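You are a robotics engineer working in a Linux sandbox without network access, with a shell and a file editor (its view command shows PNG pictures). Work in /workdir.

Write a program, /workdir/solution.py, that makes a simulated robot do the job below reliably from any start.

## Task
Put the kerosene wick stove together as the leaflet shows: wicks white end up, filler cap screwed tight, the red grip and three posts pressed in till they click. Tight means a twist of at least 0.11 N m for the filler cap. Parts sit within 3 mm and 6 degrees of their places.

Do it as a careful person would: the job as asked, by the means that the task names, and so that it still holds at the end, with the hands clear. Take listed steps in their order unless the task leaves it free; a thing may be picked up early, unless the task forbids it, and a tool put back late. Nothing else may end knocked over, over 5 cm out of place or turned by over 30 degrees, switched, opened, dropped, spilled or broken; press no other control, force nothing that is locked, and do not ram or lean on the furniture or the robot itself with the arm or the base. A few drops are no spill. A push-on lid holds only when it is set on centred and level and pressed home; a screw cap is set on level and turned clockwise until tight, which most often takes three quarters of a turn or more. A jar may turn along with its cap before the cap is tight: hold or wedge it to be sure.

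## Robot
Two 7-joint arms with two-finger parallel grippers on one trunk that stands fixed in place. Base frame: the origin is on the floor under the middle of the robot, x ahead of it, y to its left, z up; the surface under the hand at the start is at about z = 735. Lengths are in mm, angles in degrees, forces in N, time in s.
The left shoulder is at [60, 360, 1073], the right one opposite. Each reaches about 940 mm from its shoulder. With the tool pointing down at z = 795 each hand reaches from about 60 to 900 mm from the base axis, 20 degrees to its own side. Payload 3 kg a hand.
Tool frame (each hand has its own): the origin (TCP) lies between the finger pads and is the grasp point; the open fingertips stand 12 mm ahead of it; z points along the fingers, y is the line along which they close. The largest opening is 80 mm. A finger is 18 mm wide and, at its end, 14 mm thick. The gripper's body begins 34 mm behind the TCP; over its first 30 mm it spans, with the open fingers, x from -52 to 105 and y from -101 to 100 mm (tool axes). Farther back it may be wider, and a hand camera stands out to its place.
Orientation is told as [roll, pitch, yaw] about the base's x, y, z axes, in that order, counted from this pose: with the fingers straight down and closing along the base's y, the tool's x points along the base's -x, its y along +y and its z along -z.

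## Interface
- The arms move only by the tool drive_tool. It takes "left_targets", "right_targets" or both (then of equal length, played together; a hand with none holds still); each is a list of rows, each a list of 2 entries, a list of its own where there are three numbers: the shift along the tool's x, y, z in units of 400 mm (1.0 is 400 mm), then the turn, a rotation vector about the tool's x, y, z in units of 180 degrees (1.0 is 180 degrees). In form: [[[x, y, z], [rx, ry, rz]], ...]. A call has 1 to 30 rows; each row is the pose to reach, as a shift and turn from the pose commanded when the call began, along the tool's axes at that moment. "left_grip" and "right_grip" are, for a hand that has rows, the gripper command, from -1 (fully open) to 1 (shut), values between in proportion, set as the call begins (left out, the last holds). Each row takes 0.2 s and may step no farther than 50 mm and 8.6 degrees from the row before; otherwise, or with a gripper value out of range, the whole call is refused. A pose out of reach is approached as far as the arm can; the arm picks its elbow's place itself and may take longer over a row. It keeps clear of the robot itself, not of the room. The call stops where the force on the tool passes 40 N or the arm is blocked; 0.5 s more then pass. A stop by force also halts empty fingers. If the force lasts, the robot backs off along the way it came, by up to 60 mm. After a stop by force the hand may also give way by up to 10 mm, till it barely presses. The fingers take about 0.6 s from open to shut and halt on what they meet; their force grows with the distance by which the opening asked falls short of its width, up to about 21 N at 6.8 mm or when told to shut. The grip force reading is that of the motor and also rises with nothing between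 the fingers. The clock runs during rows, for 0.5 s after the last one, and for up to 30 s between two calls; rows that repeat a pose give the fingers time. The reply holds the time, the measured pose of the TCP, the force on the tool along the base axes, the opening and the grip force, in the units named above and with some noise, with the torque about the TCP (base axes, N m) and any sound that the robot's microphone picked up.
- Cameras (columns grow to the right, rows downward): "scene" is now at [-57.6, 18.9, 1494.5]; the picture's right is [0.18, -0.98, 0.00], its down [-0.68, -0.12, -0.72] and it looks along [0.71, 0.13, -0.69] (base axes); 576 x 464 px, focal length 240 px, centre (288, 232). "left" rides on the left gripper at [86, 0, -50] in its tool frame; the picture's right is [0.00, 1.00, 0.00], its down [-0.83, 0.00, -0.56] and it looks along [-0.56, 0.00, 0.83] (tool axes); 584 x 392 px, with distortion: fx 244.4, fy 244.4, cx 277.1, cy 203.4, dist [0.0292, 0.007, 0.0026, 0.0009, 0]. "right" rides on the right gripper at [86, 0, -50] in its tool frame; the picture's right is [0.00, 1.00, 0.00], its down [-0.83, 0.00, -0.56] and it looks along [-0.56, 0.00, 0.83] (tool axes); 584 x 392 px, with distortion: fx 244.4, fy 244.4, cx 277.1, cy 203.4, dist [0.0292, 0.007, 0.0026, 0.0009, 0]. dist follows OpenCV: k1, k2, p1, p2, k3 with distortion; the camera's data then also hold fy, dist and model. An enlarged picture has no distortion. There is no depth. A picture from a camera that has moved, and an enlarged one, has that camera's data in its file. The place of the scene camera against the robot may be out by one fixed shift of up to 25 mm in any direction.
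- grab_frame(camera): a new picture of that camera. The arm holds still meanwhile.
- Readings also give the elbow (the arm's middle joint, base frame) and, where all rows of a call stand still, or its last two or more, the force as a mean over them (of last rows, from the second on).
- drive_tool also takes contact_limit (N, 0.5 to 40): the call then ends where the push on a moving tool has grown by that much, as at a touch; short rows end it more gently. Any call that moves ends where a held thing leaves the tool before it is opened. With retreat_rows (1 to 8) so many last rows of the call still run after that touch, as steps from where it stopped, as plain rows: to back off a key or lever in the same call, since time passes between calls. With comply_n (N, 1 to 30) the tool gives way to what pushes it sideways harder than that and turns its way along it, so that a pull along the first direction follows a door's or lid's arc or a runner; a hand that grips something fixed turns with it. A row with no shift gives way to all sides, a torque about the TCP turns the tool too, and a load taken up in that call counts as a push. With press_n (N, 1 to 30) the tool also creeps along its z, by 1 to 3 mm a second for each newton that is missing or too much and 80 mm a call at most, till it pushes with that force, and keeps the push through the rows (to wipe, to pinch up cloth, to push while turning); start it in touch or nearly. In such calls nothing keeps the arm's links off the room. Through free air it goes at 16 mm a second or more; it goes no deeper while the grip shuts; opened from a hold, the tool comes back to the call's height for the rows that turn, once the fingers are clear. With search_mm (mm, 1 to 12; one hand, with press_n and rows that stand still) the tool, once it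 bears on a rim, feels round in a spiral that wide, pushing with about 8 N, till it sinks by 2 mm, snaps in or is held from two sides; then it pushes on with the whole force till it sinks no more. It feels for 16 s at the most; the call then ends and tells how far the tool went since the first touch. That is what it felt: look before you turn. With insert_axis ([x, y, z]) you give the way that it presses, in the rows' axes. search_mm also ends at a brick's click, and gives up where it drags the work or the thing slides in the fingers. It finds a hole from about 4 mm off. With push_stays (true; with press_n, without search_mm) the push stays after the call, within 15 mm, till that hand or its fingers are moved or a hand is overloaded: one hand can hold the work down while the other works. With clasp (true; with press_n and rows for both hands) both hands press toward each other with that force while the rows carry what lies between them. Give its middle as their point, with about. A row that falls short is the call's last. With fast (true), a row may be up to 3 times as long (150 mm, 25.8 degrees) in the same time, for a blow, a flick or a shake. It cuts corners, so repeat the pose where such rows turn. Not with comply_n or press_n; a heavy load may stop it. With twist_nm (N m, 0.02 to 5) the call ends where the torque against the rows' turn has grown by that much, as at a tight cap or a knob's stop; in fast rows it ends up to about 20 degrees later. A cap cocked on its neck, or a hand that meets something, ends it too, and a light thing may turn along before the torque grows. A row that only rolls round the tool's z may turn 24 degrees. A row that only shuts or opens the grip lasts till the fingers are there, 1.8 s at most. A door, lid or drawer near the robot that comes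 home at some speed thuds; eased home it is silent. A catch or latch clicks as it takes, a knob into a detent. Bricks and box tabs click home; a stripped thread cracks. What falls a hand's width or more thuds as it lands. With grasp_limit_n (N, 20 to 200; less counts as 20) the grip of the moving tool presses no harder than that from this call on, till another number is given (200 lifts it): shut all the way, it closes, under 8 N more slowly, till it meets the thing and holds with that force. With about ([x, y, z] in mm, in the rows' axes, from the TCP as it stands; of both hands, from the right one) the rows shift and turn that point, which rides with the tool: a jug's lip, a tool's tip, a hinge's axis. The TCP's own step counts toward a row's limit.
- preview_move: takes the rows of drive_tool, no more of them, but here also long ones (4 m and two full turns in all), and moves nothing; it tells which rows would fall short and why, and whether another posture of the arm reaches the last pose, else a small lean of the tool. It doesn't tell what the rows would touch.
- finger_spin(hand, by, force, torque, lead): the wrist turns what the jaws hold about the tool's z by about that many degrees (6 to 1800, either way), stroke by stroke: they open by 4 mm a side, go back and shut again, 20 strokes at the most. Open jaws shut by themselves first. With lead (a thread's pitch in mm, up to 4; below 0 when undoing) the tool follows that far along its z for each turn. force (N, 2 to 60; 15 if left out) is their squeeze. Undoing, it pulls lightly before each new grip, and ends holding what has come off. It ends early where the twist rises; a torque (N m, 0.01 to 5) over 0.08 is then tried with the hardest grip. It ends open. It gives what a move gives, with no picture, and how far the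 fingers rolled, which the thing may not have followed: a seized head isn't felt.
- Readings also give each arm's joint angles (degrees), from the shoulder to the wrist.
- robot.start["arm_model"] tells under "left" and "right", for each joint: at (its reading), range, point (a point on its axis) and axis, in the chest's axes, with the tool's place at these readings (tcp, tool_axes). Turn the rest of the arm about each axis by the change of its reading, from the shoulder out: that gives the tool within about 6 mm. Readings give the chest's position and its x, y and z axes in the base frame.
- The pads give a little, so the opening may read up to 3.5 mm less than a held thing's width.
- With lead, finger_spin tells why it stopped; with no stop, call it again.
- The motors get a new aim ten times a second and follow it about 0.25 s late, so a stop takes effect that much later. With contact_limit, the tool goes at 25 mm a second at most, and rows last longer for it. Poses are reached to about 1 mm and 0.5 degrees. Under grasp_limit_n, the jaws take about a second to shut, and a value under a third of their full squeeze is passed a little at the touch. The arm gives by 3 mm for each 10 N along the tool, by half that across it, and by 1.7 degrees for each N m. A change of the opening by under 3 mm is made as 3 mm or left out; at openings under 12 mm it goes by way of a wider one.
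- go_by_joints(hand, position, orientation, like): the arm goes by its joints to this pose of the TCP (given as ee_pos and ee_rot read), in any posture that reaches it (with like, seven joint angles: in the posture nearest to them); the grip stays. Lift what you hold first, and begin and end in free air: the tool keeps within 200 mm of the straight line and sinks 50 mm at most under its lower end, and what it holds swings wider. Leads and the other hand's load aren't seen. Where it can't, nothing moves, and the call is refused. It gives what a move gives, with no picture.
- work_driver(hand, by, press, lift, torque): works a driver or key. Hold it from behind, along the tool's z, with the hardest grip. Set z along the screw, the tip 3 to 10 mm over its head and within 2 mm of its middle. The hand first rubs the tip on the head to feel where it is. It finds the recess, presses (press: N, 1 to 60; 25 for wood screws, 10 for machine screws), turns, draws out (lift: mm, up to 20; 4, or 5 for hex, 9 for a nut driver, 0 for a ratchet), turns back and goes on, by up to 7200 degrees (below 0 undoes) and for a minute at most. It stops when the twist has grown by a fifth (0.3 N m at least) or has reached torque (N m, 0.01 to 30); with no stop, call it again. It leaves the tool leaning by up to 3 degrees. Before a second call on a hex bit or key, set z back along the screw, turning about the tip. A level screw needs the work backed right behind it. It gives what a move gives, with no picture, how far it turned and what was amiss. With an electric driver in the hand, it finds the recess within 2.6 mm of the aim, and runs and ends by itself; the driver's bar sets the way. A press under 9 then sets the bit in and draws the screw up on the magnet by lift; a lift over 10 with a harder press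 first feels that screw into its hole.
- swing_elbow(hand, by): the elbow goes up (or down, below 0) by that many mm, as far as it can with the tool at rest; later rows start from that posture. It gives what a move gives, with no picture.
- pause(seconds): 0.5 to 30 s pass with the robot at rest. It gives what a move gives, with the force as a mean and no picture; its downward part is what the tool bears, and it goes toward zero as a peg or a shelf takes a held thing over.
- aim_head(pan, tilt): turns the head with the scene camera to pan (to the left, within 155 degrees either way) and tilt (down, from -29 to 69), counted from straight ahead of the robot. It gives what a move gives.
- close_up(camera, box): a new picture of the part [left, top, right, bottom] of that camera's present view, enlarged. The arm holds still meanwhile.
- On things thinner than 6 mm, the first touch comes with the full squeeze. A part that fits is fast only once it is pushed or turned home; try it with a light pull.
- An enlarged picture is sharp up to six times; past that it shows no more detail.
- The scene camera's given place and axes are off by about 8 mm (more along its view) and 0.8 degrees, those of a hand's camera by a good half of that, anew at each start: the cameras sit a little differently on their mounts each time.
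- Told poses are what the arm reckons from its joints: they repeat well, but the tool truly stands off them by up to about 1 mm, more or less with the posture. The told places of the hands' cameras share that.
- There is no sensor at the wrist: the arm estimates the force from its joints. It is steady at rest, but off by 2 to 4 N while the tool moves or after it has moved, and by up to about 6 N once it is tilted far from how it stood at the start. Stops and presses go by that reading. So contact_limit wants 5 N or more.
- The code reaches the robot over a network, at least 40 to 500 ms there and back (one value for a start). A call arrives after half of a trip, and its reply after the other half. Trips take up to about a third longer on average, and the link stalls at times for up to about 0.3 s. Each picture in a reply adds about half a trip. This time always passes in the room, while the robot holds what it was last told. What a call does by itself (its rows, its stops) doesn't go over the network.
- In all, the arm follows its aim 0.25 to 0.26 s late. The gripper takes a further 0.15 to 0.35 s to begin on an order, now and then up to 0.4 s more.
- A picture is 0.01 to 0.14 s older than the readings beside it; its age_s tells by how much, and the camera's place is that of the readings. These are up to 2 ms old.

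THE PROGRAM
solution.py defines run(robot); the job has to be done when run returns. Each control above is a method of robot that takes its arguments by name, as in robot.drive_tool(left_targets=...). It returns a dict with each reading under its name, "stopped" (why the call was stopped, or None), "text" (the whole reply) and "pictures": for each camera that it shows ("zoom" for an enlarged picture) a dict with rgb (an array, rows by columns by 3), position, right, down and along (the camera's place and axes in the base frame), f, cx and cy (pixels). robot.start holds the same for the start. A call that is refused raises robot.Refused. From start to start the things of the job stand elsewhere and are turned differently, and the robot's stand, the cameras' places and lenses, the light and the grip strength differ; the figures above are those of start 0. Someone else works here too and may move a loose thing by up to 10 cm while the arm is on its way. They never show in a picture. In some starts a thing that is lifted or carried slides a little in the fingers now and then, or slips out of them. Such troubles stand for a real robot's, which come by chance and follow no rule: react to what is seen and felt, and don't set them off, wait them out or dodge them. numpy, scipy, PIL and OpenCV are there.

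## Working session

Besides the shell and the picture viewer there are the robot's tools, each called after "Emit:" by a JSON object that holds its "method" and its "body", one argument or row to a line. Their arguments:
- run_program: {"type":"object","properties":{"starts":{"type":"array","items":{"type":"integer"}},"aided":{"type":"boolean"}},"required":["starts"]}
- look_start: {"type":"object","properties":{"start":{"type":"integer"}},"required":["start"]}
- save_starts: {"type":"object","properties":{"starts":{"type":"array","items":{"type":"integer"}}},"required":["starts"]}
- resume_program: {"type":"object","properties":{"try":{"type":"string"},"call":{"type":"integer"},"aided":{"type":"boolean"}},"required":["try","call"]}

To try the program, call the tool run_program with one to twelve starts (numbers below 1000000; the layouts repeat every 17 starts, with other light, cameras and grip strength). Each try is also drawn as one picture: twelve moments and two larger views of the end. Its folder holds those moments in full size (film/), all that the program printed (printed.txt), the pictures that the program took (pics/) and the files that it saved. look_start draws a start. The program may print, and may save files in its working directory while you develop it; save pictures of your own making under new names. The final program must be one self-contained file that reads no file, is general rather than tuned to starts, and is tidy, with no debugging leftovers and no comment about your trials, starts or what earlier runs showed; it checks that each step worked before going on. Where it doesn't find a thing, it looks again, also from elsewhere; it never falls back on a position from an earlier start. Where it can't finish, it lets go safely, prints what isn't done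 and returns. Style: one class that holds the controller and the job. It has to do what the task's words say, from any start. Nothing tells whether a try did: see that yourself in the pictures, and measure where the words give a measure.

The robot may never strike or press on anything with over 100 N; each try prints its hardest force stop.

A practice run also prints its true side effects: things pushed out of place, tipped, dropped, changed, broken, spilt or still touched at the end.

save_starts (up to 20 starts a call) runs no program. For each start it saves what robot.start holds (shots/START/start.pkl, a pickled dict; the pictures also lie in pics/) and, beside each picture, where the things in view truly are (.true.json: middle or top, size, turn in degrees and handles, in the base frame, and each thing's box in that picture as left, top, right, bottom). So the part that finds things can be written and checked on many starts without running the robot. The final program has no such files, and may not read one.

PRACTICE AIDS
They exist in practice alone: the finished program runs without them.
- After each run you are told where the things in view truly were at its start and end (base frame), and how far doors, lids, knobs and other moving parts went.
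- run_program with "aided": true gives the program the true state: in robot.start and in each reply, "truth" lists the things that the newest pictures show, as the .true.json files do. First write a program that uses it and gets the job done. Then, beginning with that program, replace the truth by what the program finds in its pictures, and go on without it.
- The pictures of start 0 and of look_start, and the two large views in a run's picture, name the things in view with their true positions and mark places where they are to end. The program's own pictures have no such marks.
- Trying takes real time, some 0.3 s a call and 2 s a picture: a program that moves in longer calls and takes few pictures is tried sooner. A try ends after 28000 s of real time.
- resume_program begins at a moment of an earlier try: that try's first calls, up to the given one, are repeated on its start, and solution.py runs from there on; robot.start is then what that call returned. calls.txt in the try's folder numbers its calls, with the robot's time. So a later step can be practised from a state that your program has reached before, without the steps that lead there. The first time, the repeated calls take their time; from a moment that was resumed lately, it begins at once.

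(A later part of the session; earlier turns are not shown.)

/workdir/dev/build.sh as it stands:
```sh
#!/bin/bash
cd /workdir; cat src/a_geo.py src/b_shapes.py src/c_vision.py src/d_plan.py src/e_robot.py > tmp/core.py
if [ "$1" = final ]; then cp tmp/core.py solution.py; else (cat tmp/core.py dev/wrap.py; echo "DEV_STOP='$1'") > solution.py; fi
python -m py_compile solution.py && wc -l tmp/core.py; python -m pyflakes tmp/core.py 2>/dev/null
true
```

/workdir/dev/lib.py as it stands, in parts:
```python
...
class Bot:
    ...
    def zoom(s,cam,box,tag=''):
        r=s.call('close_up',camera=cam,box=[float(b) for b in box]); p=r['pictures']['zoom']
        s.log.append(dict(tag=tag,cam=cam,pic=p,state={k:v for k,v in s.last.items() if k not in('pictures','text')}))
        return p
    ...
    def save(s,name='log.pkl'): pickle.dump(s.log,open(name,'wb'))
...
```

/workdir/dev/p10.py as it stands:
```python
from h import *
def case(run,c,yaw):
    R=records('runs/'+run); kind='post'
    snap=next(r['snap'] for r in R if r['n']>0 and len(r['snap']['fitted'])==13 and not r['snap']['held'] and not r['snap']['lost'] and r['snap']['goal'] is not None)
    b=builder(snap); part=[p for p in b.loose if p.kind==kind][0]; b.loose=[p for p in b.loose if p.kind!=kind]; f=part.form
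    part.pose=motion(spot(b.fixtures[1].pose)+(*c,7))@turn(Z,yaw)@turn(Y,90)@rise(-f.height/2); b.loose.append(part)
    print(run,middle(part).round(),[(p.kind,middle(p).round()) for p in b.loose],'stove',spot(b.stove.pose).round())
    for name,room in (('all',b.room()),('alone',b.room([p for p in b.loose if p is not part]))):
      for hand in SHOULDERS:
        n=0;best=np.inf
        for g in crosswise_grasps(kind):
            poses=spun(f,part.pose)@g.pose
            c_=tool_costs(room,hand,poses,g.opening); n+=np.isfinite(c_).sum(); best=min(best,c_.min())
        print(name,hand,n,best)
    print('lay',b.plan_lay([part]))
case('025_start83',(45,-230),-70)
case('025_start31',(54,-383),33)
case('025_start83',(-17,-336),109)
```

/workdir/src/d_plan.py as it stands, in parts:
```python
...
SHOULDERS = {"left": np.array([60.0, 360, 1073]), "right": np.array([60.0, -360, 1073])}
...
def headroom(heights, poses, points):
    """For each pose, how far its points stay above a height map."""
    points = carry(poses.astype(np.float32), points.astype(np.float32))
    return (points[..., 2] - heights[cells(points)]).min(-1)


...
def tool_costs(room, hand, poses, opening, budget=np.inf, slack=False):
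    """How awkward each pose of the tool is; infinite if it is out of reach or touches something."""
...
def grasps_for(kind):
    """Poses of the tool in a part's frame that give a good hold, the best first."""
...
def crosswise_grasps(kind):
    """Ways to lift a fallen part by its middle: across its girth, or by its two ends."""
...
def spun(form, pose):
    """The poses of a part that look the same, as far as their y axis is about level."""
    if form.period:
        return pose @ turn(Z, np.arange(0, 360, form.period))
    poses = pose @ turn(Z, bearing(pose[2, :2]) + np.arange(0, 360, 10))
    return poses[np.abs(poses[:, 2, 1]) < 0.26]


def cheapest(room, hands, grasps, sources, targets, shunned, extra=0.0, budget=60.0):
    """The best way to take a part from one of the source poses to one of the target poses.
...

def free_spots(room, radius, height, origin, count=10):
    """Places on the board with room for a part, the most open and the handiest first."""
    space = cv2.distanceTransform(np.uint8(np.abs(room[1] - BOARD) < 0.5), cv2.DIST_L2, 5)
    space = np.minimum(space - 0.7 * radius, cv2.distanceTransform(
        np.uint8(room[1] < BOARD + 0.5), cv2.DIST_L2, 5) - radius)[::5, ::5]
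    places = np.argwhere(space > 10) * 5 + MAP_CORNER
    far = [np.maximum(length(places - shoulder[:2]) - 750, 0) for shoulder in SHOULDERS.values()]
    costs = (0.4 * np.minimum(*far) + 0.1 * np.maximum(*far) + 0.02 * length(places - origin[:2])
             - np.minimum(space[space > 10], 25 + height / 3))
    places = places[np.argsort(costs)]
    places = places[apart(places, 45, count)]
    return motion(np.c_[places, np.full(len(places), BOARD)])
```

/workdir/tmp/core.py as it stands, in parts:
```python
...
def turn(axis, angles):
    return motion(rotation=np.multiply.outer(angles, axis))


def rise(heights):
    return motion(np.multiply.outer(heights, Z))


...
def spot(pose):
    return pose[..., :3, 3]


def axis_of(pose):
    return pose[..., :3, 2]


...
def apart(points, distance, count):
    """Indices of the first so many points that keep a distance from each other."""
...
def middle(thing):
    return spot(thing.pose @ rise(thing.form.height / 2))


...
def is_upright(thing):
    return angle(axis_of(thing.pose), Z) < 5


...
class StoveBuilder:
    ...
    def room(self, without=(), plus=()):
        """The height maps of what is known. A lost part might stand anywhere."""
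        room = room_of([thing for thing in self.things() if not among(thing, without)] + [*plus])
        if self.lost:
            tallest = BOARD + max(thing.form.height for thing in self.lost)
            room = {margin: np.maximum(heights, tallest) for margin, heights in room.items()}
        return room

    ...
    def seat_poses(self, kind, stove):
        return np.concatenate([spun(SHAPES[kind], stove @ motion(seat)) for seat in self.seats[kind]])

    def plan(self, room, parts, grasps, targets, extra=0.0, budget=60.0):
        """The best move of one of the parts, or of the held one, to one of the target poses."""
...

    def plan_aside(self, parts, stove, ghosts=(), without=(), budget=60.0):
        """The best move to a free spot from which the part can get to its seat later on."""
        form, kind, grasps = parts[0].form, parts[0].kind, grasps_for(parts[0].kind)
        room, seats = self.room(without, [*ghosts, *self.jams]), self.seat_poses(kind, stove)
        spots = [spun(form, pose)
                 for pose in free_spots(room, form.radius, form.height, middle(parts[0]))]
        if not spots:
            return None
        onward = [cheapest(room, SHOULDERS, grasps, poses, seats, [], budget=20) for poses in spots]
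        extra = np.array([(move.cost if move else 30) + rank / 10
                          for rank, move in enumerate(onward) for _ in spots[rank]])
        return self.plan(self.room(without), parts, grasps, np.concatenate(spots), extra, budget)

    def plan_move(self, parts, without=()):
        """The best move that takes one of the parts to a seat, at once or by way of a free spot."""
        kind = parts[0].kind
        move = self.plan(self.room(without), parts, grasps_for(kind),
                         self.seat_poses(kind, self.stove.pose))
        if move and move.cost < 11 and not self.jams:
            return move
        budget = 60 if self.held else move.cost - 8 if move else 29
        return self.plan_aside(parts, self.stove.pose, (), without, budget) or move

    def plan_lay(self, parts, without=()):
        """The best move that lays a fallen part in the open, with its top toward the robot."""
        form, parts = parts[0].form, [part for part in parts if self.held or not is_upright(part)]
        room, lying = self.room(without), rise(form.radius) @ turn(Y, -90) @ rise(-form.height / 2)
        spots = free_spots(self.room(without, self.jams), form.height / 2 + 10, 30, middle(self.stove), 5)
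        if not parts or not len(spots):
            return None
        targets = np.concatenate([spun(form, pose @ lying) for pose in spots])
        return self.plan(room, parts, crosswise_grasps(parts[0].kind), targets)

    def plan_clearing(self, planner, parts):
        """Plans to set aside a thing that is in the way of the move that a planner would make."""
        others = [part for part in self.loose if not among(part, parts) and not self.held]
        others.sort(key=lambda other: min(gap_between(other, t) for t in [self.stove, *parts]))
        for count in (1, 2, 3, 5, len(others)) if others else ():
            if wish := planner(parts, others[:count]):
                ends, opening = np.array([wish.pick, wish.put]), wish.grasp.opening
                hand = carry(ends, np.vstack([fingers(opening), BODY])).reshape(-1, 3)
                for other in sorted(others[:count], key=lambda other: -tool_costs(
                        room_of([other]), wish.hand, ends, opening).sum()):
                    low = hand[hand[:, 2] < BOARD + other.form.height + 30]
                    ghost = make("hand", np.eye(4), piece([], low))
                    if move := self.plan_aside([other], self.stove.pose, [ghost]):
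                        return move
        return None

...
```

```bash
cd /workdir && cat >> dev/p10.py <<'E'
E
python - <<'E'
s=open('/workdir/dev/p10.py').read()
s=s.replace("    print('lay',b.plan_lay([part]))","""    room=b.room(); spots=free_spots(room,f.height/2+10,30,middle(b.stove),5); print('spots',spot(spots).round().tolist(),'bench',spot(b.fixtures[1].pose).round())
    lying = rise(f.radius) @ turn(Y, -90) @ rise(-f.height / 2)
    for g in crosswise_grasps(kind):
        c_=tool_costs(room,'right',spun(f,part.pose)@g.pose,g.opening)
        if np.isfinite(c_).any(): print(' g',spot(g.pose).round(),axis_of(g.pose).round(2),'pick%.1f'%c_.min(),[round(float(tool_costs(room,'right',spun(f,p@lying)@g.pose,g.opening).min()),1) for p in spots])
    print('lay',b.plan_lay([part]))""").replace("case('025_start83',(45,-230),-70)\n","")
open('/workdir/dev/p10.py','w').write(s)
E
timeout 500 python dev/p10.py 2>&1 | cut -c1-250 | head -60
```

```text
025_start31 [ 851. -243.  754.] [('pan support', array([775., 503., 758.])), ('post', array([ 851., -243.,  754.]))] stove [739. 148. 747.]
all left 0 inf
all right 7 1.5515580325829923
alone left 0 inf
alone right 7 1.5515580325829923
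spots [[690.0, 335.0, 747.0], [845.0, -50.0, 747.0], [815.0, 330.0, 747.0], [855.0, -95.0, 747.0], [860.0, 325.0, 747.0]] bench [797. 140. 747.]
 g [ 8.  0. 67.] [-0.97  0.    0.26] pick4.5 [inf, inf, inf, inf, inf]
 g [ 9. -0. 60.] [-0.97  0.    0.26] pick3.9 [inf, inf, inf, inf, inf]
 g [ 8.  0. 74.] [-0.97  0.    0.26] pick5.3 [inf, inf, inf, inf, inf]
 g [ 9. -0. 40.] [-0.97  0.    0.26] pick2.5 [inf, inf, inf, inf, inf]
 g [ 9. -0. 40.] [-1.  0. -0.] pick4.8 [inf, inf, inf, inf, inf]
 g [ 9. -0. 13.] [-0.97  0.    0.26] pick2.2 [inf, inf, inf, inf, inf]
 g [ 9. -0. 13.] [-1.  0. -0.] pick1.6 [inf, inf, inf, inf, inf]
lay None
025_start83 [ 730. -146.  754.] [('pan support', array([655., 550., 758.])), ('post', array([ 730., -146.,  754.]))] stove [708. 153. 747.]
all left 0 inf
all right 26 0.0
alone left 0 inf
alone right 26 0.0
spots [[760.0, 365.0, 747.0], [655.0, 355.0, 747.0], [810.0, 350.0, 747.0], [795.0, 395.0, 747.0], [700.0, 360.0, 747.0]] bench [747. 190. 747.]
 g [ 8.  0. 67.] [-1.  0. -0.] pick3.0 [inf, inf, inf, inf, inf]
 g [ 8.  0. 67.] [-0.97  0.    0.26] pick3.5 [inf, inf, inf, inf, inf]
 g [ 8.  0. 67.] [-0.97  0.    0.26] pick2.2 [inf, inf, inf, inf, inf]
 g [ 8.  0. 67.] [-1.  0. -0.] pick1.4 [inf, inf, inf, inf, inf]
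 g [ 9.  0. 60.] [-0.97  0.   -0.26] pick8.3 [inf, inf, inf, inf, inf]
 g [ 8.  0. 74.] [-1.  0. -0.] pick3.0 [inf, inf, inf, inf, inf]
 g [ 9.  0. 60.] [-1.  0. -0.] pick3.0 [inf, inf, inf, inf, inf]
 g [ 8.  0. 74.] [-0.97  0.    0.26] pick4.8 [inf, inf, inf, inf, inf]
 g [ 9.  0. 60.] [-0.97  0.    0.26] pick3.4 [inf, inf, inf, inf, inf]
 g [ 9. -0. 60.] [-0.97  0.    0.26] pick2.2 [inf, inf, inf, inf, inf]
 g [ 8.  0. 74.] [-0.97  0.    0.26] pick3.5 [inf, inf, inf, inf, inf]
 g [ 9. -0. 60.] [-1.  0. -0.] pick1.4 [inf, inf, inf, inf, inf]
 g [ 8.  0. 74.] [-1.  0. -0.] pick1.4 [inf, inf, inf, inf, inf]
 g [ 9. -0. 60.] [-0.97 -0.   -0.26] pick3.5 [inf, inf, inf, inf, inf]
 g [ 9.  0. 40.] [-0.97  0.   -0.26] pick6.9 [inf, inf, inf, inf, inf]
 g [ 9.  0. 40.] [-1.  0. -0.] pick1.4 [inf, inf, inf, inf, inf]
 g [ 9.  0. 40.] [-0.97  0.    0.26] pick3.3 [inf, inf, inf, inf, inf]
 g [ 9. -0. 40.] [-0.97  0.    0.26] pick2.2 [inf, inf, inf, inf, inf]
 g [ 9. -0. 40.] [-1.  0. -0.] pick0.0 [inf, inf, inf, inf, inf]
 g [ 9. -0. 40.] [-0.97 -0.   -0.26] pick2.2 [inf, inf, inf, inf, inf]
 g [ 9.  0. 13.] [-0.97  0.   -0.26] pick6.8 [inf, inf, inf, inf, inf]
 g [ 9.  0. 13.] [-1.  0. -0.] pick1.3 [inf, inf, inf, inf, inf]
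 g [ 9.  0. 13.] [-0.97  0.    0.26] pick3.2 [inf, inf, inf, inf, inf]
 g [ 9. -0. 13.] [-0.97  0.    0.26] pick2.2 [inf, inf, inf, inf, inf]
 g [ 9. -0. 13.] [-1.  0. -0.] pick0.0 [inf, inf, inf, inf, inf]
 g [ 9. -0. 13.] [-0.97 -0.   -0.26] pick2.2 [inf, inf, inf, inf, inf]
lay None
```

```bash
cd /workdir && cp -r src src_bak_ctx5 && python - <<'E'
import sys; sys.path.insert(0,'dev'); from ed import *
cut(E,"    def plan_aside(self","    def plan_move(self",'''    def plan_aside(self, parts, stove, ghosts=(), without=(), budget=60.0, lying=False):
        """The best move to a free spot from which the part can get to its seat later on."""
        kind, room = parts[0].kind, self.room(without, [*ghosts, *self.jams])
        spots = [spun(parts[0].form, pose)
                 for pose in (lying_poses if lying else standing_poses)(room, parts[0])]
        if not spots:
            return None
        seats, grasps = self.seat_poses(kind, stove), grasps_for(kind)
        onward = [cheapest(room, SHOULDERS, grasps, poses, seats, [], budget=20 + 6 * lying)
                  for poses in spots]
        extra = np.array([(move.cost if move else 30) + rank / len(spots)
                          for rank, move in enumerate(onward) for _ in spots[rank]])
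        return self.plan(self.room(without), parts, crosswise_grasps(kind) if lying else grasps,
                         np.concatenate(spots), extra, budget)

''')
cut(E,"    def plan_lay(self","    def plan_clearing(self",'''    def plan_lay(self, parts, without=()):
        """The best move that lays a fallen part down where it is easier to take."""
        parts = [part for part in parts if self.held or not is_upright(part)]
        return parts and self.plan_aside(parts, self.stove.pose, (), without, lying=True)

''')
sub(D,"def free_spots(room, radius, height, origin, count=10):","def free_spots(room, radius, height, origin):")
sub(D,"apart(places, 45, count)","apart(places, 45, 10)")
s=open(D).read()
s+='''

def standing_poses(room, part):
    return free_spots(room, part.form.radius, part.form.height, middle(part))


def lying_poses(room, part):
    form = part.form
    ways = turn(Z, range(0, 360, 60)) @ rise(form.radius) @ turn(Y, 90) @ rise(-form.height / 2)
    poses = (free_spots(room, form.radius + 25, 0, middle(part))[:, None] @ ways).reshape(-1, 4, 4)
    return poses[headroom(room[9], poses, form.hull) > -1]
'''
open(D,'w').write(s)
E
dev/build.sh ""; (timeout 570 python dev/p9.py post 5 025_start83 025_start31 024_start39 > tmp/p9a.txt 2>&1 &) ; sleep 560; cat tmp/p9a.txt
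```

```text
1652 tmp/core.py
start83 [ -37. -252.    7.] @ 112 r:lay/22 r:seat/18 54s
start83 [  15. -391.    7.] @  83 r:seat/24 2s
start83 [ -17. -336.    7.] @ 109 r:lay/26 r:seat/20 35s
start83 [  45. -230.    7.] @ -70 FAIL 107s
start83 [  11. -398.    7.] @ -78 r:seat/15 2s
start31 [ -52. -167.    7.] @  94 r:lay/24 r:seat/20 36s
start31 [ -74. -203.    7.] @-126 r:lay/20 r:seat/19 34s
start31 [-117. -114.    7.] @ -13 FAIL 128s
start31 [ -69. -410.    7.] @ 139 r:lay/22 r:seat/20 30s
start31 [  54. -383.    7.] @  33 r:lay/29 r:seat/17 35s
```

```bash
cd /workdir && sleep 20; cat tmp/p9a.txt | tail -5; pkill -f p9.py; dev/build.sh '_drops({"red grip":1,"filler cap":1,"wick":2,"narrow sleeve":1,"wide sleeve":1,"drum":1,"spreader":1,"post":2,"pan support":1})'
```

```text
start31 [ -52. -167.    7.] @  94 r:lay/24 r:seat/20 36s
start31 [ -74. -203.    7.] @-126 r:lay/20 r:seat/19 34s
start31 [-117. -114.    7.] @ -13 FAIL 128s
start31 [ -69. -410.    7.] @ 139 r:lay/22 r:seat/20 30s
start31 [  54. -383.    7.] @  33 r:lay/29 r:seat/17 35s
1652 tmp/core.py
```

Emit:
{"method": "run_program", "body": {
  "starts": [0,15,3,10,12,6],
  "aided": true
}}

```text
start 0: the program ran to its end; ended at 1434 s after 660 calls; force stops 0; side effects: none; picture: runs/027_start0/film.png
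truly, at the start (base frame, mm): wick tube middle [691.0, -17.0, 770.0], turned -178.0 degrees; wick tube middle [615.0, -67.0, 758.0], turned 42.0 degrees; wick tube middle [726.0, -90.0, 770.0], turned 87.0 degrees; wick tube middle [718.0, -133.0, 770.0], turned 162.0 degrees; wick tube middle [667.0, -326.0, 770.0], turned 119.0 degrees; wick tube middle [754.0, -241.0, 770.0], turned -4.0 degrees; narrow pierced sleeve middle [807.0, 280.0, 789.0], turned -90.0 degrees; wide pierced sleeve middle [899.0, -297.0, 792.0], turned -115.0 degrees; burner drum middle [842.0, -125.0, 801.0], turned -90.0 degrees; flame spreader middle [677.0, 240.0, 760.0], turned -90.0 degrees; pan support middle [692.0, 456.0, 757.0], turned -80.0 degrees; filler cap middle [667.0, 175.0, 756.0], turned 166.0 degrees; wick raiser grip middle [662.0, 28.0, 757.0], turned -114.0 degrees; stove post middle [727.0, -175.0, 814.0], turned -90.0 degrees; stove post middle [727.0, -220.0, 814.0], turned -90.0 degrees; stove post middle [727.0, -265.0, 814.0], turned -90.0 degrees
truly, at the end (base frame, mm): wick tube middle [722.0, 91.0, 820.0], turned -169.0 degrees; wick tube middle [704.0, 60.0, 820.0], turned 54.0 degrees; wick tube middle [758.0, 28.0, 820.0], turned 137.0 degrees; wick tube middle [758.0, 91.0, 820.0], turned -170.0 degrees; wick tube middle [776.0, 60.0, 820.0], turned -14.0 degrees; narrow pierced sleeve middle [740.0, 60.0, 839.0], turned -110.0 degrees; wide pierced sleeve middle [740.0, 59.0, 842.0], turned -94.0 degrees; burner drum middle [741.0, 59.0, 851.0], turned -83.0 degrees; flame spreader middle [739.0, 61.0, 886.0], turned -104.0 degrees; pan support middle [741.0, 60.0, 929.0], turned -91.0 degrees; filler cap middle [653.0, 61.0, 807.0], turned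 110.0 degrees; wick raiser grip middle [783.0, -16.0, 811.0], turned -152.0 degrees; stove post middle [824.0, 59.0, 864.0], turned 132.0 degrees; stove post middle [699.0, 133.0, 864.0], turned -63.0 degrees; stove post middle [698.0, -12.0, 864.0], turned -69.0 degrees
The stove is put together.

start 15: the program ran to its end; ended at 1649 s after 690 calls; force stops 0; side effects: none; picture: runs/027_start15/film.png
truly, at the start (base frame, mm): wick tube middle [640.0, -81.0, 770.0], turned -58.0 degrees; wick tube middle [694.0, -13.0, 770.0], turned 66.0 degrees; wick tube middle [694.0, 16.0, 770.0], turned -122.0 degrees; wick tube middle [567.0, 25.0, 758.0], turned 105.0 degrees; wick tube middle [718.0, -135.0, 770.0], turned -21.0 degrees; wick tube middle [714.0, -205.0, 770.0], turned -83.0 degrees; narrow pierced sleeve middle [757.0, 380.0, 789.0], turned -90.0 degrees; wide pierced sleeve middle [798.0, -216.0, 792.0], turned 83.0 degrees; burner drum middle [792.0, -25.0, 801.0], turned -90.0 degrees; flame spreader middle [627.0, 340.0, 760.0], turned -90.0 degrees; pan support middle [654.0, 551.0, 757.0], turned 77.0 degrees; filler cap middle [702.0, 366.0, 756.0], turned -85.0 degrees; wick raiser grip middle [582.0, 179.0, 757.0], turned 162.0 degrees; stove post middle [677.0, -75.0, 814.0], turned -90.0 degrees; stove post middle [677.0, -120.0, 814.0], turned -90.0 degrees; stove post middle [677.0, -165.0, 814.0], turned -90.0 degrees
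truly, at the end (base frame, mm): wick tube middle [690.0, 119.0, 820.0], turned -47.0 degrees; wick tube middle [725.0, 183.0, 820.0], turned 79.0 degrees; wick tube middle [672.0, 151.0, 820.0], turned -109.0 degrees; wick tube middle [744.0, 152.0, 820.0], turned 123.0 degrees; wick tube middle [690.0, 181.0, 820.0], turned -82.0 degrees; narrow pierced sleeve middle [708.0, 151.0, 839.0], turned -112.0 degrees; wide pierced sleeve middle [708.0, 150.0, 842.0], turned 30.0 degrees; burner drum middle [708.0, 151.0, 851.0], turned -78.0 degrees; flame spreader middle [708.0, 153.0, 886.0], turned -111.0 degrees; pan support middle [707.0, 152.0, 929.0], turned 31.0 degrees; filler cap middle [621.0, 150.0, 807.0], turned -116.0 degrees; wick raiser grip middle [752.0, 76.0, 811.0], turned 120.0 degrees; stove post middle [665.0, 223.0, 864.0], turned -68.0 degrees; stove post middle [666.0, 78.0, 864.0], turned -77.0 degrees; stove post middle [792.0, 152.0, 864.0], turned 163.0 degrees
The stove is put together.

start 3: the program ran to its end; ended at 1454 s after 585 calls; force stops 0; side effects: none; picture: runs/027_start3/film.png
truly, at the start (base frame, mm): wick tube middle [549.0, -47.0, 741.0], turned -90.0 degrees; wick tube middle [706.0, 9.0, 770.0], turned 127.0 degrees; wick tube middle [652.0, -27.0, 770.0], turned -85.0 degrees; wick tube middle [658.0, 6.0, 770.0], turned -90.0 degrees; wick tube middle [570.0, 91.0, 758.0], turned -31.0 degrees; wick tube middle [633.0, -241.0, 770.0], turned -167.0 degrees; narrow pierced sleeve middle [757.0, 380.0, 789.0], turned -90.0 degrees; wide pierced sleeve middle [792.0, -214.0, 792.0], turned -94.0 degrees; burner drum middle [792.0, -25.0, 801.0], turned -90.0 degrees; flame spreader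 middle [649.0, 384.0, 760.0], turned 169.0 degrees; pan support middle [701.0, 550.0, 757.0], turned 69.0 degrees; filler cap middle [612.0, 274.0, 756.0], turned 55.0 degrees; wick raiser grip middle [594.0, 173.0, 757.0], turned -25.0 degrees; stove post middle [677.0, -75.0, 814.0], turned -90.0 degrees; stove post middle [677.0, -120.0, 814.0], turned -90.0 degrees; stove post middle [677.0, -165.0, 814.0], turned -90.0 degrees
truly, at the end (base frame, mm): wick tube middle [737.0, 180.0, 820.0], turned 37.0 degrees; wick tube middle [739.0, 118.0, 820.0], turned 142.0 degrees; wick tube middle [684.0, 146.0, 820.0], turned -69.0 degrees; wick tube middle [756.0, 150.0, 820.0], turned -88.0 degrees; wick tube middle [701.0, 178.0, 820.0], turned -17.0 degrees; wick tube middle [703.0, 116.0, 820.0], turned -151.0 degrees; narrow pierced sleeve middle [720.0, 149.0, 839.0], turned -112.0 degrees; wide pierced sleeve middle [720.0, 148.0, 842.0], turned -69.0 degrees; burner drum middle [720.0, 148.0, 851.0], turned -77.0 degrees; flame spreader middle [720.0, 148.0, 886.0], turned 157.0 degrees; pan support middle [720.0, 149.0, 929.0], turned 32.0 degrees; filler cap middle [633.0, 145.0, 807.0], turned -13.0 degrees; wick raiser grip middle [766.0, 74.0, 811.0], turned -57.0 degrees; stove post middle [675.0, 219.0, 864.0], turned -73.0 degrees; stove post middle [804.0, 151.0, 864.0], turned 145.0 degrees; stove post middle [681.0, 74.0, 864.0], turned -69.0 degrees
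The stove is put together.

start 10: the program ran to its end; ended at 599 s after 279 calls; force stops 0; side effects: none; picture: runs/027_start10/film.png
truly, at the start (base frame, mm): wick tube middle [696.0, -82.0, 770.0], turned -17.0 degrees; wick tube middle [611.0, -121.0, 758.0], turned 121.0 degrees; wick tube middle [679.0, -154.0, 770.0], turned 165.0 degrees; wick tube middle [746.0, -133.0, 770.0], turned 154.0 degrees; wick tube middle [618.0, -233.0, 758.0], turned 120.0 degrees; wick tube middle [671.0, -331.0, 770.0], turned -25.0 degrees; narrow pierced sleeve middle [807.0, 280.0, 789.0], turned -90.0 degrees; wide pierced sleeve middle [924.0, -279.0, 792.0], turned 18.0 degrees; burner drum middle [842.0, -125.0, 801.0], turned -90.0 degrees; flame spreader middle [677.0, 240.0, 760.0], turned -90.0 degrees; pan support middle [733.0, 425.0, 757.0], turned -75.0 degrees; filler cap middle [660.0, 71.0, 756.0], turned -50.0 degrees; wick raiser grip middle [600.0, 180.0, 747.0], turned 82.0 degrees; stove post middle [727.0, -175.0, 814.0], turned -90.0 degrees; stove post middle [727.0, -220.0, 814.0], turned -90.0 degrees; stove post middle [727.0, -265.0, 814.0], turned -90.0 degrees
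truly, at the end (base frame, mm): wick tube middle [696.0, -82.0, 770.0], turned -17.0 degrees; wick tube middle [611.0, -121.0, 758.0], turned 121.0 degrees; wick tube middle [679.0, -154.0, 770.0], turned 165.0 degrees; wick tube middle [746.0, -133.0, 770.0], turned 154.0 degrees; wick tube middle [618.0, -233.0, 758.0], turned 120.0 degrees; wick tube middle [671.0, -331.0, 770.0], turned -25.0 degrees; narrow pierced sleeve middle [807.0, 280.0, 789.0], turned -90.0 degrees; wide pierced sleeve middle [924.0, -279.0, 792.0], turned 18.0 degrees; burner drum middle [842.0, -125.0, 801.0], turned -90.0 degrees; flame spreader middle [677.0, 240.0, 760.0], turned -90.0 degrees; pan support middle [733.0, 425.0, 757.0], turned -75.0 degrees; filler cap middle [665.0, 310.0, 756.0], turned -34.0 degrees; wick raiser grip middle [737.0, 285.0, 757.0], turned -122.0 degrees; stove post middle [727.0, -175.0, 814.0], turned -90.0 degrees; stove post middle [727.0, -220.0, 814.0], turned -90.0 degrees; stove post middle [727.0, -265.0, 814.0], turned -90.0 degrees
Stopped: the red grip doesn't go down. Not fitted: 1 x red grip, 1 x filler cap, 6 x wick, 1 x narrow sleeve, 1 x wide sleeve, 1 x drum, 1 x spreader, 3 x post, 1 x pan support

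start 12: the program ran to its end; ended at 1700 s after 656 calls; force stops 0; side effects: none; picture: runs/027_start12/film.png
truly, at the start (base frame, mm): wick tube middle [664.0, -41.0, 770.0], turned -139.0 degrees; wick tube middle [549.0, -36.0, 741.0], turned -89.0 degrees; wick tube middle [548.0, 26.0, 741.0], turned -91.0 degrees; wick tube middle [682.0, -14.0, 770.0], turned -2.0 degrees; wick tube middle [739.0, -173.0, 770.0], turned 55.0 degrees; wick tube middle [701.0, -196.0, 770.0], turned -15.0 degrees; narrow pierced sleeve middle [732.0, 412.0, 789.0], turned 23.0 degrees; wide pierced sleeve middle [827.0, -271.0, 789.0], turned 70.0 degrees; burner drum middle [792.0, -25.0, 801.0], turned -90.0 degrees; flame spreader middle [612.0, 365.0, 760.0], turned -162.0 degrees; pan support middle [634.0, 561.0, 757.0], turned -89.0 degrees; filler cap middle [611.0, 231.0, 756.0], turned -179.0 degrees; wick raiser grip middle [560.0, 103.0, 747.0], turned 82.0 degrees; stove post middle [677.0, -75.0, 814.0], turned -90.0 degrees; stove post middle [677.0, -120.0, 814.0], turned -90.0 degrees; stove post middle [677.0, -165.0, 814.0], turned -90.0 degrees
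truly, at the end (base frame, mm): wick tube middle [730.0, 127.0, 820.0], turned -119.0 degrees; wick tube middle [720.0, 188.0, 820.0], turned -62.0 degrees; wick tube middle [672.0, 149.0, 820.0], turned 0.0 degrees; wick tube middle [743.0, 161.0, 820.0], turned -22.0 degrees; wick tube middle [685.0, 182.0, 820.0], turned -29.0 degrees; narrow pierced sleeve middle [707.0, 155.0, 839.0], turned 0.0 degrees; wide pierced sleeve middle [708.0, 155.0, 842.0], turned 142.0 degrees; burner drum middle [708.0, 156.0, 851.0], turned -85.0 degrees; flame spreader middle [707.0, 155.0, 886.0], turned -180.0 degrees; pan support middle [708.0, 155.0, 929.0], turned -81.0 degrees; filler cap middle [621.0, 141.0, 807.0], turned -170.0 degrees; wick raiser grip middle [762.0, 87.0, 811.0], turned -76.0 degrees; stove post middle [790.0, 168.0, 864.0], turned 153.0 degrees; stove post middle [677.0, 76.0, 864.0], turned -70.0 degrees
The stove is put together.

start 6: the program ran to its end; ended at 1606 s after 639 calls; force stops 0; side effects: none; picture: runs/027_start6/film.png
truly, at the start (base frame, mm): wick tube middle [575.0, -104.0, 754.0], turned 159.0 degrees; wick tube middle [642.0, -129.0, 770.0], turned 3.0 degrees; wick tube middle [747.0, -68.0, 770.0], turned -9.0 degrees; wick tube middle [656.0, -74.0, 770.0], turned 102.0 degrees; wick tube middle [668.0, -315.0, 747.0], turned 53.0 degrees; wick tube middle [648.0, -170.0, 770.0], turned -69.0 degrees; narrow pierced sleeve middle [757.0, 330.0, 789.0], turned -90.0 degrees; wide pierced sleeve middle [837.0, -258.0, 792.0], turned -50.0 degrees; burner drum middle [834.0, -94.0, 801.0], turned -92.0 degrees; flame spreader middle [660.0, 325.0, 760.0], turned 87.0 degrees; pan support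 middle [631.0, 504.0, 757.0], turned 94.0 degrees; filler cap middle [628.0, 217.0, 756.0], turned 35.0 degrees; wick raiser grip middle [566.0, 165.0, 747.0], turned 82.0 degrees; stove post middle [677.0, -125.0, 814.0], turned -90.0 degrees; stove post middle [677.0, -170.0, 814.0], turned -90.0 degrees; stove post middle [677.0, -215.0, 814.0], turned -90.0 degrees
truly, at the end (base frame, mm): wick tube middle [655.0, 102.0, 820.0], turned 160.0 degrees; wick tube middle [726.0, 104.0, 820.0], turned -71.0 degrees; wick tube middle [710.0, 72.0, 820.0], turned 48.0 degrees; wick tube middle [707.0, 135.0, 820.0], turned 120.0 degrees; wick tube middle [673.0, 71.0, 820.0], turned 115.0 degrees; wick tube middle [672.0, 134.0, 820.0], turned -128.0 degrees; narrow pierced sleeve middle [691.0, 103.0, 839.0], turned -106.0 degrees; wide pierced sleeve middle [691.0, 103.0, 842.0], turned -22.0 degrees; burner drum middle [690.0, 103.0, 851.0], turned -72.0 degrees; flame spreader middle [690.0, 102.0, 886.0], turned 70.0 degrees; pan support middle [691.0, 103.0, 929.0], turned 32.0 degrees; filler cap middle [604.0, 100.0, 807.0], turned -36.0 degrees; wick raiser grip middle [736.0, 29.0, 811.0], turned -80.0 degrees; stove post middle [651.0, 29.0, 864.0], turned -77.0 degrees; stove post middle [774.0, 105.0, 864.0], turned -55.0 degrees; stove post middle [646.0, 174.0, 864.0], turned -62.0 degrees
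The stove is put together.
```

```bash
cd /workdir; sed -n '/choose_goal/,$p' runs/027_start10/log.txt | sed 's/  */ /g' | cut -c1-210 | head -90
```

```text
 129 62 choose_goal [739.2 82.3 747. ] rel[-58. -8. -0.]
 129 66 checked #75 left filler cap cost2.6 grasp[ 0. 0. 15.8] t0 pick[660 71 763|t0@99 r-71 s587] put[665 310 763|t0@-120 r-70 s529] ASIDE
 147 67 lose filler cap [660.2 71.3 747.0|t0@-81]
 147 67 !! refit RuntimeError("the filler cap isn't where it was expected")
 159 67 recognise #87 views3 near[660.2 71.3 762. ] lost['filler cap']
 159 69 restore filler cap [693.4 163.4 747.0|t0@-7] mid[693.4 163.4 755.4] b0.43 
 159 69 TRUTH filler cap [694.0, 163.0, 756.0] tilt 0 believed [693.4 163.4 755.4] t0 
 159 72 checked #88 left filler cap cost2.4 grasp[ 0. 0. 15.8] t0 pick[693 163 763|t0@173 r15 s584] put[665 310 763|t0@-30 r20 s529] ASIDE
 170 72 refit #90 filler cap [693.7 163.6 746.9|t0@43] d[ 0.3 0.2 -0.1] a0.0 ev0.54/0.75
 173 72 lower gap 0.3 err[ 0.6 -0.3] F[ 1.2 -1.8 1.6]
 174 72 FORCED DROP filler cap 68
 176 72 lose filler cap [693.0 163.7 844.6|t0@0]
 176 72 !! bring_stove_near RuntimeError('the filler cap slipped out of the fingers')
 188 73 recognise #103 views3 near[693. 163.7 762. ] lost['filler cap']
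 188 75 restore filler cap [692.7 163.0 747.0|t0@-100] mid[692.7 163. 755.4] b0.44 
 188 75 TRUTH filler cap [693.0, 163.0, 756.0] tilt 0 believed [692.7 163. 755.4] t0 
 188 77 checked #104 left filler cap cost2.4 grasp[ 0. 0. 15.8] t0 pick[693 163 763|t0@80 r2 s584] put[665 310 763|t0@-50 r-0 s529] ASIDE
 198 77 refit #106 filler cap [693.1 163.5 746.9|t0@130] d[ 0.4 0.5 -0.1] a0.0 ev0.53/0.77
 202 78 lower gap 0.2 err[ 0.3 -0.2] F[0.4 0. 2.8]
 206 78 refit_held #111 filler cap d[-0.4 -0. -0.1] a0.1 rot[-0. -0.1 0. ] ev0.74/0.38 op28.1
 208 78 call #112 drive_tool [664.3 310. 762.4] F[2.5 1.1 0.4] op28.1 stopped in row 7 (left hand): touch
 208 78 lower gap 1.0 err[-0.7 -0.1] F[2.5 1.1 0.4]
 211 78 refit #115 filler cap [664.6 310.2 746.9|t0@120] d[-0.5 0.2 -0.1] a0.0 ev0.53/0.77
 211 78 checked #116 left cost3.6 grasp[ 0. 0. 15.2] t5 pick- put[772 90 811|t5@-19 r47 s659] 
 215 79 refit #119 tank [858.7 90.1 747.0|t0@64] d[-0.2 0.1 -0. ] a0.0 ev0.55/0.54
 219 79 lower gap 0.2 err[-0.5 -0.2] F[-0.8 0.5 2.4]
 229 79 refit #125 tank [739.4 78.0 747.0|t0@62] d[-0.3 -4.2 0. ] a2.7 ev0.56/0.57
 241 87 checked #127 right red grip cost28.7 grasp[ 8. 0. 17.6] t60 pick[592 181 755|t30@-7 r-104 s635] put[775 -323 765|t60@90 r-124 s669] ASIDE
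 248 87 refit #129 red grip [610.8 179.3 746.9|t90@173] d[1.6 0.5 0. ] a0.2 ev0.57/0.76
 252 87 lower gap 0.1 err[ 0.1 -0.1] F[-1. -1.2 2. ]
 253 87 FORCED DROP red grip 34
 255 87 lose red grip [610.1 178.8 811.5|t90@173]
 255 87 !! step RuntimeError('the red grip slipped out of the fingers')
 275 87 recognise #144 views3 near[600.8 180. 762. ] lost['red grip']
 275 88 restore red grip [606.3 127.1 735.0|t0@-138] mid[606.3 127.1 744.4] b0.53 
 275 88 TRUTH red grip [606.0, 127.0, 745.0] tilt 180 believed [606.3 127.1 744.4] t0 
 275 88 checked #145 left red grip cost3.8 grasp[ 0. 0. 17.6] t20 pick[606 127 753|t20@2 r73 s472] put[779 1 819|t20@-28 r43 s657] 
 283 89 refit #147 red grip [607.4 127.0 735.1|t0@-168] d[ 1.1 -0.1 0.1] a0.1 ev0.69/0.78
 286 89 lower gap -0.9 err[-0.1 0.9] F[0.1 2.2 3.1]
 293 89 refit_held #152 red grip d[-0.2 -0. -0.2] a0.1 rot[ 0. -0. -0.] ev0.67/0.42 op23.5
 293 89 refit #152 tank [739.3 77.8 747.0|t0@55] d[-0.1 -0.2 -0. ] a0.0 ev0.66/0.42
 296 89 call #153 drive_tool [779.5 0.9 829.6] F[1.8 0.6 2.1] op23.5 stopped in row 6 (left hand): touch
 297 89 call #154 drive_tool [779.6 0.9 829.6] F[ 2.2 -0.9 2.5] op23.5 stopped in row 3 (left hand): touch
 297 89 lower gap 13.6 err[0.5 0.2] F[ 2.2 -0.9 2.5]
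 314 89 call #155 drive_tool {'press_n': 8, 'search_mm': 4} [780.9 2.3 828.8] F[-2.8 0.5 10.7] op23.5 the left tool went since the first touch: [1.8, 1.3, -0.9]
 314 89 !! put RuntimeError("the red grip doesn't go down")
 314 94 checked #156 left red grip cost5.8 grasp[-0.2 0. 16.5] t20 pick- put[650 185 763|t20@-70 r-14 s506] ASIDE
 326 94 refit_held #161 red grip d[-0.5 0.1 -0.6] a0.1 rot[ 0. -0.1 -0. ] ev0.75/0.40 op23.5
 329 94 lower gap 1.9 err[0.4 0.1] F[ 0.6 -1.3 4.4]
 331 94 refit #165 red grip [650.4 186.0 747.0|t0@106] d[ 0.4 1. -0. ] a0.1 ev0.65/0.78
 331 94 checked #166 left red grip cost5.2 grasp[ 0. 0. 17.6] t15 pick[650 186 765|t15@-74 r-17 s515] put[779 1 819|t15@-76 r-7 s686] 
 333 95 refit #168 red grip [650.4 185.8 747.0|t0@92] d[ 0. -0.1 0. ] a0.1 ev0.71/0.78
 336 95 lower gap 0.2 err[ 0.2 -0.9] F[0.9 0.4 3. ]
 342 95 refit_held #173 red grip d[-0.5 0. -0.3] a0.3 rot[-0. -0.3 0. ] ev0.77/0.44 op23.2
 342 95 refit #173 tank [739.7 78.1 747.0|t0@48] d[ 0.4 0.3 -0. ] a0.0 ev0.63/0.45
 345 95 call #174 drive_tool [780.5 0.3 831. ] F[0.4 0.1 0.3] op23.2 stopped in row 7 (left hand): touch
 346 95 call #175 drive_tool [780.1 0.8 831. ] F[1. 0.9 0. ] op23.2 stopped in row 3 (left hand): touch
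 346 95 lower gap 14.1 err[0.3 0.5] F[1. 0.9 0. ]
 363 95 call #176 drive_tool {'press_n': 8, 'search_mm': 4} [779.2 -0.1 828.7] F[ 2. -1.3 9.2] op23.2 the left tool went since the first touch: [-0.6, -0.6, -2.1]
 363 95 !! put RuntimeError("the red grip doesn't go down")
 363 100 checked #177 left red grip cost4.3 grasp[ 0.6 -0. 17.4] t15 pick- put[735 285 764|t15@-50 r-2 s569] ASIDE
 374 100 refit_held #182 red grip d[ 0.8 0. -1.1] a4.0 rot[ 0. 4. -0.] ev0.46/0.38 op22.4
 377 100 call #184 drive_tool [735.2 285. 763.5] F[ 1.3 -0.1 2.5] op22.4 stopped in row 7 (left hand): touch
 377 100 lower gap 1.4 err[-0. 0.4] F[ 1.3 -0.1 2.5]
 380 100 refit #187 red grip [735.7 284.0 747.1|t0@138] d[ 0.7 -1. 0.1] a0.1 ev0.72/0.78
 380 100 checked #188 left red grip cost4.6 grasp[ 0. 0. 17.6] t20 pick[736 284 765|t20@48 r-76 s569] put[780 1 819|t20@-22 r-130 s657] 
 386 100 refit #191 red grip [734.8 284.7 747.1|t0@101] d[-0.9 0.7 0. ] a0.1 ev0.67/0.76
 389 101 lower gap -0.1 err[0.1 0.3] F[ 2.3 -0.1 2.9]
 396 101 refit_held #196 red grip d[-0.3 -0. -0.3] a0.4 rot[ 0. -0.4 0. ] ev0.58/0.40 op23.0
 396 101 refit #196 tank [739.9 78.0 747.0|t0@48] d[ 0.3 -0.2 0. ] a0.1 ev0.63/0.38
 398 101 call #197 drive_tool [780.6 0.5 830.2] F[ 0.3 -1.8 3.1] op23.0 stopped in row 6 (left hand): touch
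 399 101 call #198 drive_tool [780.6 0.5 830.2] F[-0.4 -1.4 2. ] op23.0 stopped in row 3 (left hand): touch
 399 101 lower gap 13.4 err[0.2 0.1] F[-0.4 -1.4 2. ]
 417 101 call #199 drive_tool {'press_n': 8, 'search_mm': 4} [781.8 0.3 829.8] F[ 3. -1.5 7. ] op22.7 the left tool went since the first touch: [1.1, 0.1, -0.3]
 417 101 !! put RuntimeError("the red grip doesn't go down")
 417 106 checked #200 left red grip cost8.1 grasp[-0.6 0. 17.3] t20 pick- put[735 285 764|t20@40 r-84 s562] ASIDE
 428 106 refit_held #205 red grip d[-1. 0. -0.5] a3.5 rot[-0. -3.5 -0. ] ev0.63/0.38 op22.7
 431 106 call #207 drive_tool [736.1 284.9 763.9] F[2. 0.3 3.6] op22.4 stopped in row 7 (left hand): touch
 431 106 lower gap 1.2 err[ 0.6 -0.5] F[2. 0.3 3.6]
 434 106 refit #210 red grip [736.0 284.4 747.0|t0@50] d[ 1.1 -0.6 0. ] a0.1 ev0.67/0.76
 434 106 checked #211 left red grip cost7.3 grasp[ 0. 0. 17.6] t20 pick[736 284 765|t20@-50 r-3 s561] put[780 1 819|t20@-22 r50 s657] 
 440 107 refit #214 red grip [736.8 284.1 747.0|t0@97] d[ 0.8 -0.3 0. ] a0.1 ev0.72/0.76
 443 107 lower gap -0.8 err[-0.5 0.7] F[1.3 1.4 2.4]
 450 107 refit_held #219 red grip d[-0.1 0. -0.1] a0.2 rot[-0. -0.2 0. ] ev0.77/0.40 op22.4
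 450 107 refit #219 tank [739.2 77.8 747.0|t0@44] d[-0.7 -0.1 -0. ] a0.0 ev0.63/0.41
 453 107 call #221 drive_tool [778.5 0.7 829.9] F[1.5 1. 4.5] op22.4 stopped in row 6 (left hand): touch
 454 107 call #222 drive_tool [778.6 0.6 829.9] F[1.9 0.9 3.3] op22.4 stopped in row 2 (left hand): touch
 454 107 lower gap 13.8 err[ 0.3 -0.3] F[1.9 0.9 3.3]
 471 107 call #223 drive_tool {'press_n': 8, 'search_mm': 4} [779.3 1.3 829.7] F[-5.5 -0.4 9.2] op22.4 the left tool went since the first touch: [0.7, 0.8, -0.2]
 471 107 !! put RuntimeError("the red grip doesn't go down")
```

View /workdir/runs/027_start0/film.png

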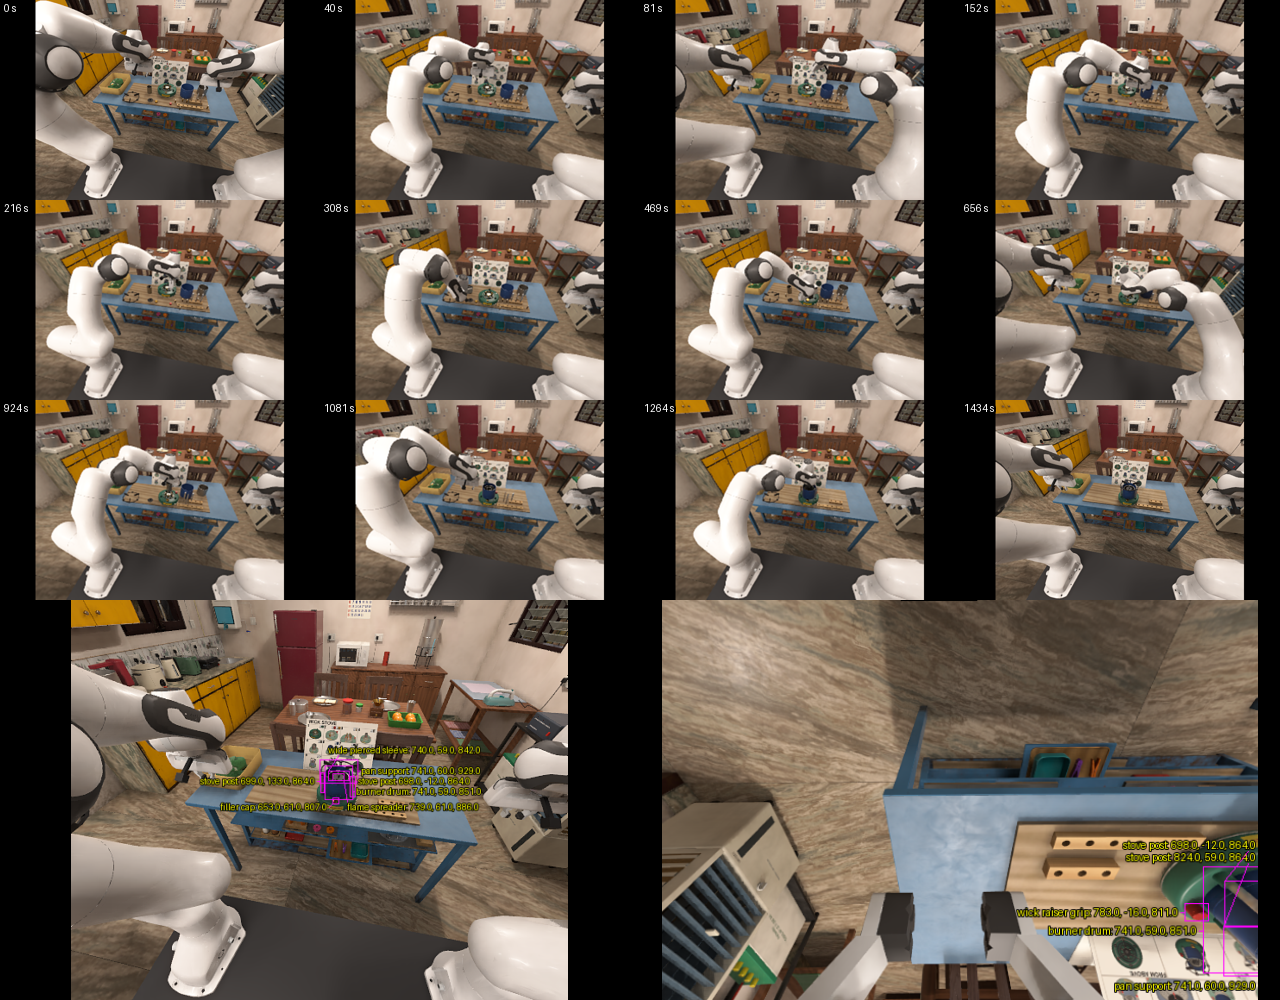

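```bash
cd /workdir && ls; ls runs/027_start0 runs/027_start0/film; ls tmp | head -80; df -h . | tail -1
```

```text
__pycache__
dev
pics
runs
shots
solution.py
src
src_bak_ctx5
start0
tmp
runs/027_start0:
calls.txt
film
film.png
log.txt
pics
printed.txt
solution.py
views.pkl

runs/027_start0/film:
00_0s.png
01_40s.png
02_81s.png
03_152s.png
04_216s.png
05_308s.png
06_469s.png
07_656s.png
08_924s.png
09_1081s.png
10_1264s.png
11_1434s.png
a.png
b.png
cal15.npy
col.npy
core.py
e.py
e1.py
e2.py
e3.py
mounts.pkl
o1
o2
p9a.txt
prof
src_old
t.py
top.log
top.txt
/dev/vda        252G  6.8G   75G   9% /
```

```bash
cd /workdir && ls pics | head; ls runs/001*/pics 2>/dev/null | head -30; ls runs | head -20; ls shots; cat start0/pics/000_scene.true.json 2>/dev/null | head -c 1500; ls start0 start0/pics
```

```text
002_start1
003_start0
004_start0
005_start0
006_start0
007_start0
007_start1
007_start7
007_start8
008_start15
009_start15
009_start32
009_start49
009_start66
010_start26
010_start43
010_start60
010_start9
011_start26
011_start43
0
1
10
11
12
13
14
15
16
2
3
4
5
6
7
8
9
start0:
pics

start0/pics:
000_left.json
000_left.png
000_right.json
000_right.png
000_scene.json
000_scene.png
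```

```bash
cd /workdir && ls runs/002_start1/pics runs/003_start0/pics | head -60; ls runs/027_start0/pics | head -30
```

```text
runs/002_start1/pics:
000_left.json
000_left.png
000_right.json
000_right.png
000_scene.json
000_scene.png

runs/003_start0/pics:
000_left.json
000_left.png
000_right.json
000_right.png
000_scene.json
000_scene.png
001_zoom.json
001_zoom.png
002_zoom.json
002_zoom.png
003_zoom.json
003_zoom.png
004_zoom.json
004_zoom.png
005_zoom.json
005_zoom.png
006_zoom.json
006_zoom.png
007_zoom.json
007_zoom.png
008_zoom.json
008_zoom.png
000_left.json
000_left.png
000_right.json
000_right.png
000_scene.json
000_scene.png
005_zoom.json
005_zoom.png
008_zoom.json
008_zoom.png
012_zoom.json
012_zoom.png
015_zoom.json
015_zoom.png
019_zoom.json
019_zoom.png
023_zoom.json
023_zoom.png
028_zoom.json
028_zoom.png
031_zoom.json
031_zoom.png
035_zoom.json
035_zoom.png
040_zoom.json
040_zoom.png
044_zoom.json
044_zoom.png
047_zoom.json
047_zoom.png
```

View /workdir/start0/pics/000_left.png

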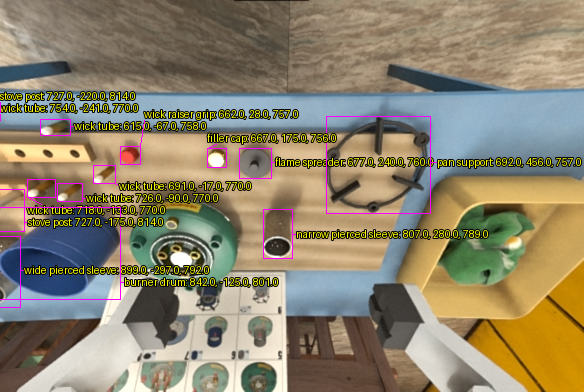

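```bash
cd /workdir && python - <<'E'
from PIL import Image
import glob
fs=sorted(glob.glob('runs/003_start0/pics/*zoom.png'))
ims=[Image.open(f).convert('RGB') for f in fs]
print([i.size for i in ims])
W=Image.new('RGB',(4*400,2*320))
for k,i in enumerate(ims[:8]):
    i=i.copy(); i.thumbnail((400,320)); W.paste(i,((k%4)*400,(k//4)*320))
W.save('tmp/a.png')
E
ls runs/004_start0/pics runs/005_start0/pics runs/006_start0/pics | grep png | tr '\n' ' '
```

```text
[(576, 464), (576, 464), (584, 391), (584, 391), (584, 391), (584, 391), (584, 391), (584, 391)]
000_left.png 000_right.png 000_scene.png 004_scene.png 005_zoom.png 007_zoom.png 013_left.png 014_zoom.png 016_zoom.png 019_zoom.png 022_zoom.png 023_right.png 025_right.png 000_left.png 000_right.png 000_scene.png 001_zoom.png 002_zoom.png 007_zoom.png 009_zoom.png 010_zoom.png 013_zoom.png 014_zoom.png 019_zoom.png 022_zoom.png 024_zoom.png 027_zoom.png 029_zoom.png 031_left.png 032_zoom.png 035_zoom.png 037_zoom.png 039_zoom.png 042_zoom.png 045_zoom.png 048_zoom.png 050_zoom.png 052_zoom.png 055_zoom.png 000_left.png 000_right.png 000_scene.png 014_left.png 018_left.png 021_left.png 022_scene.png 027_left.png 029_left.png 030_scene.png 
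```

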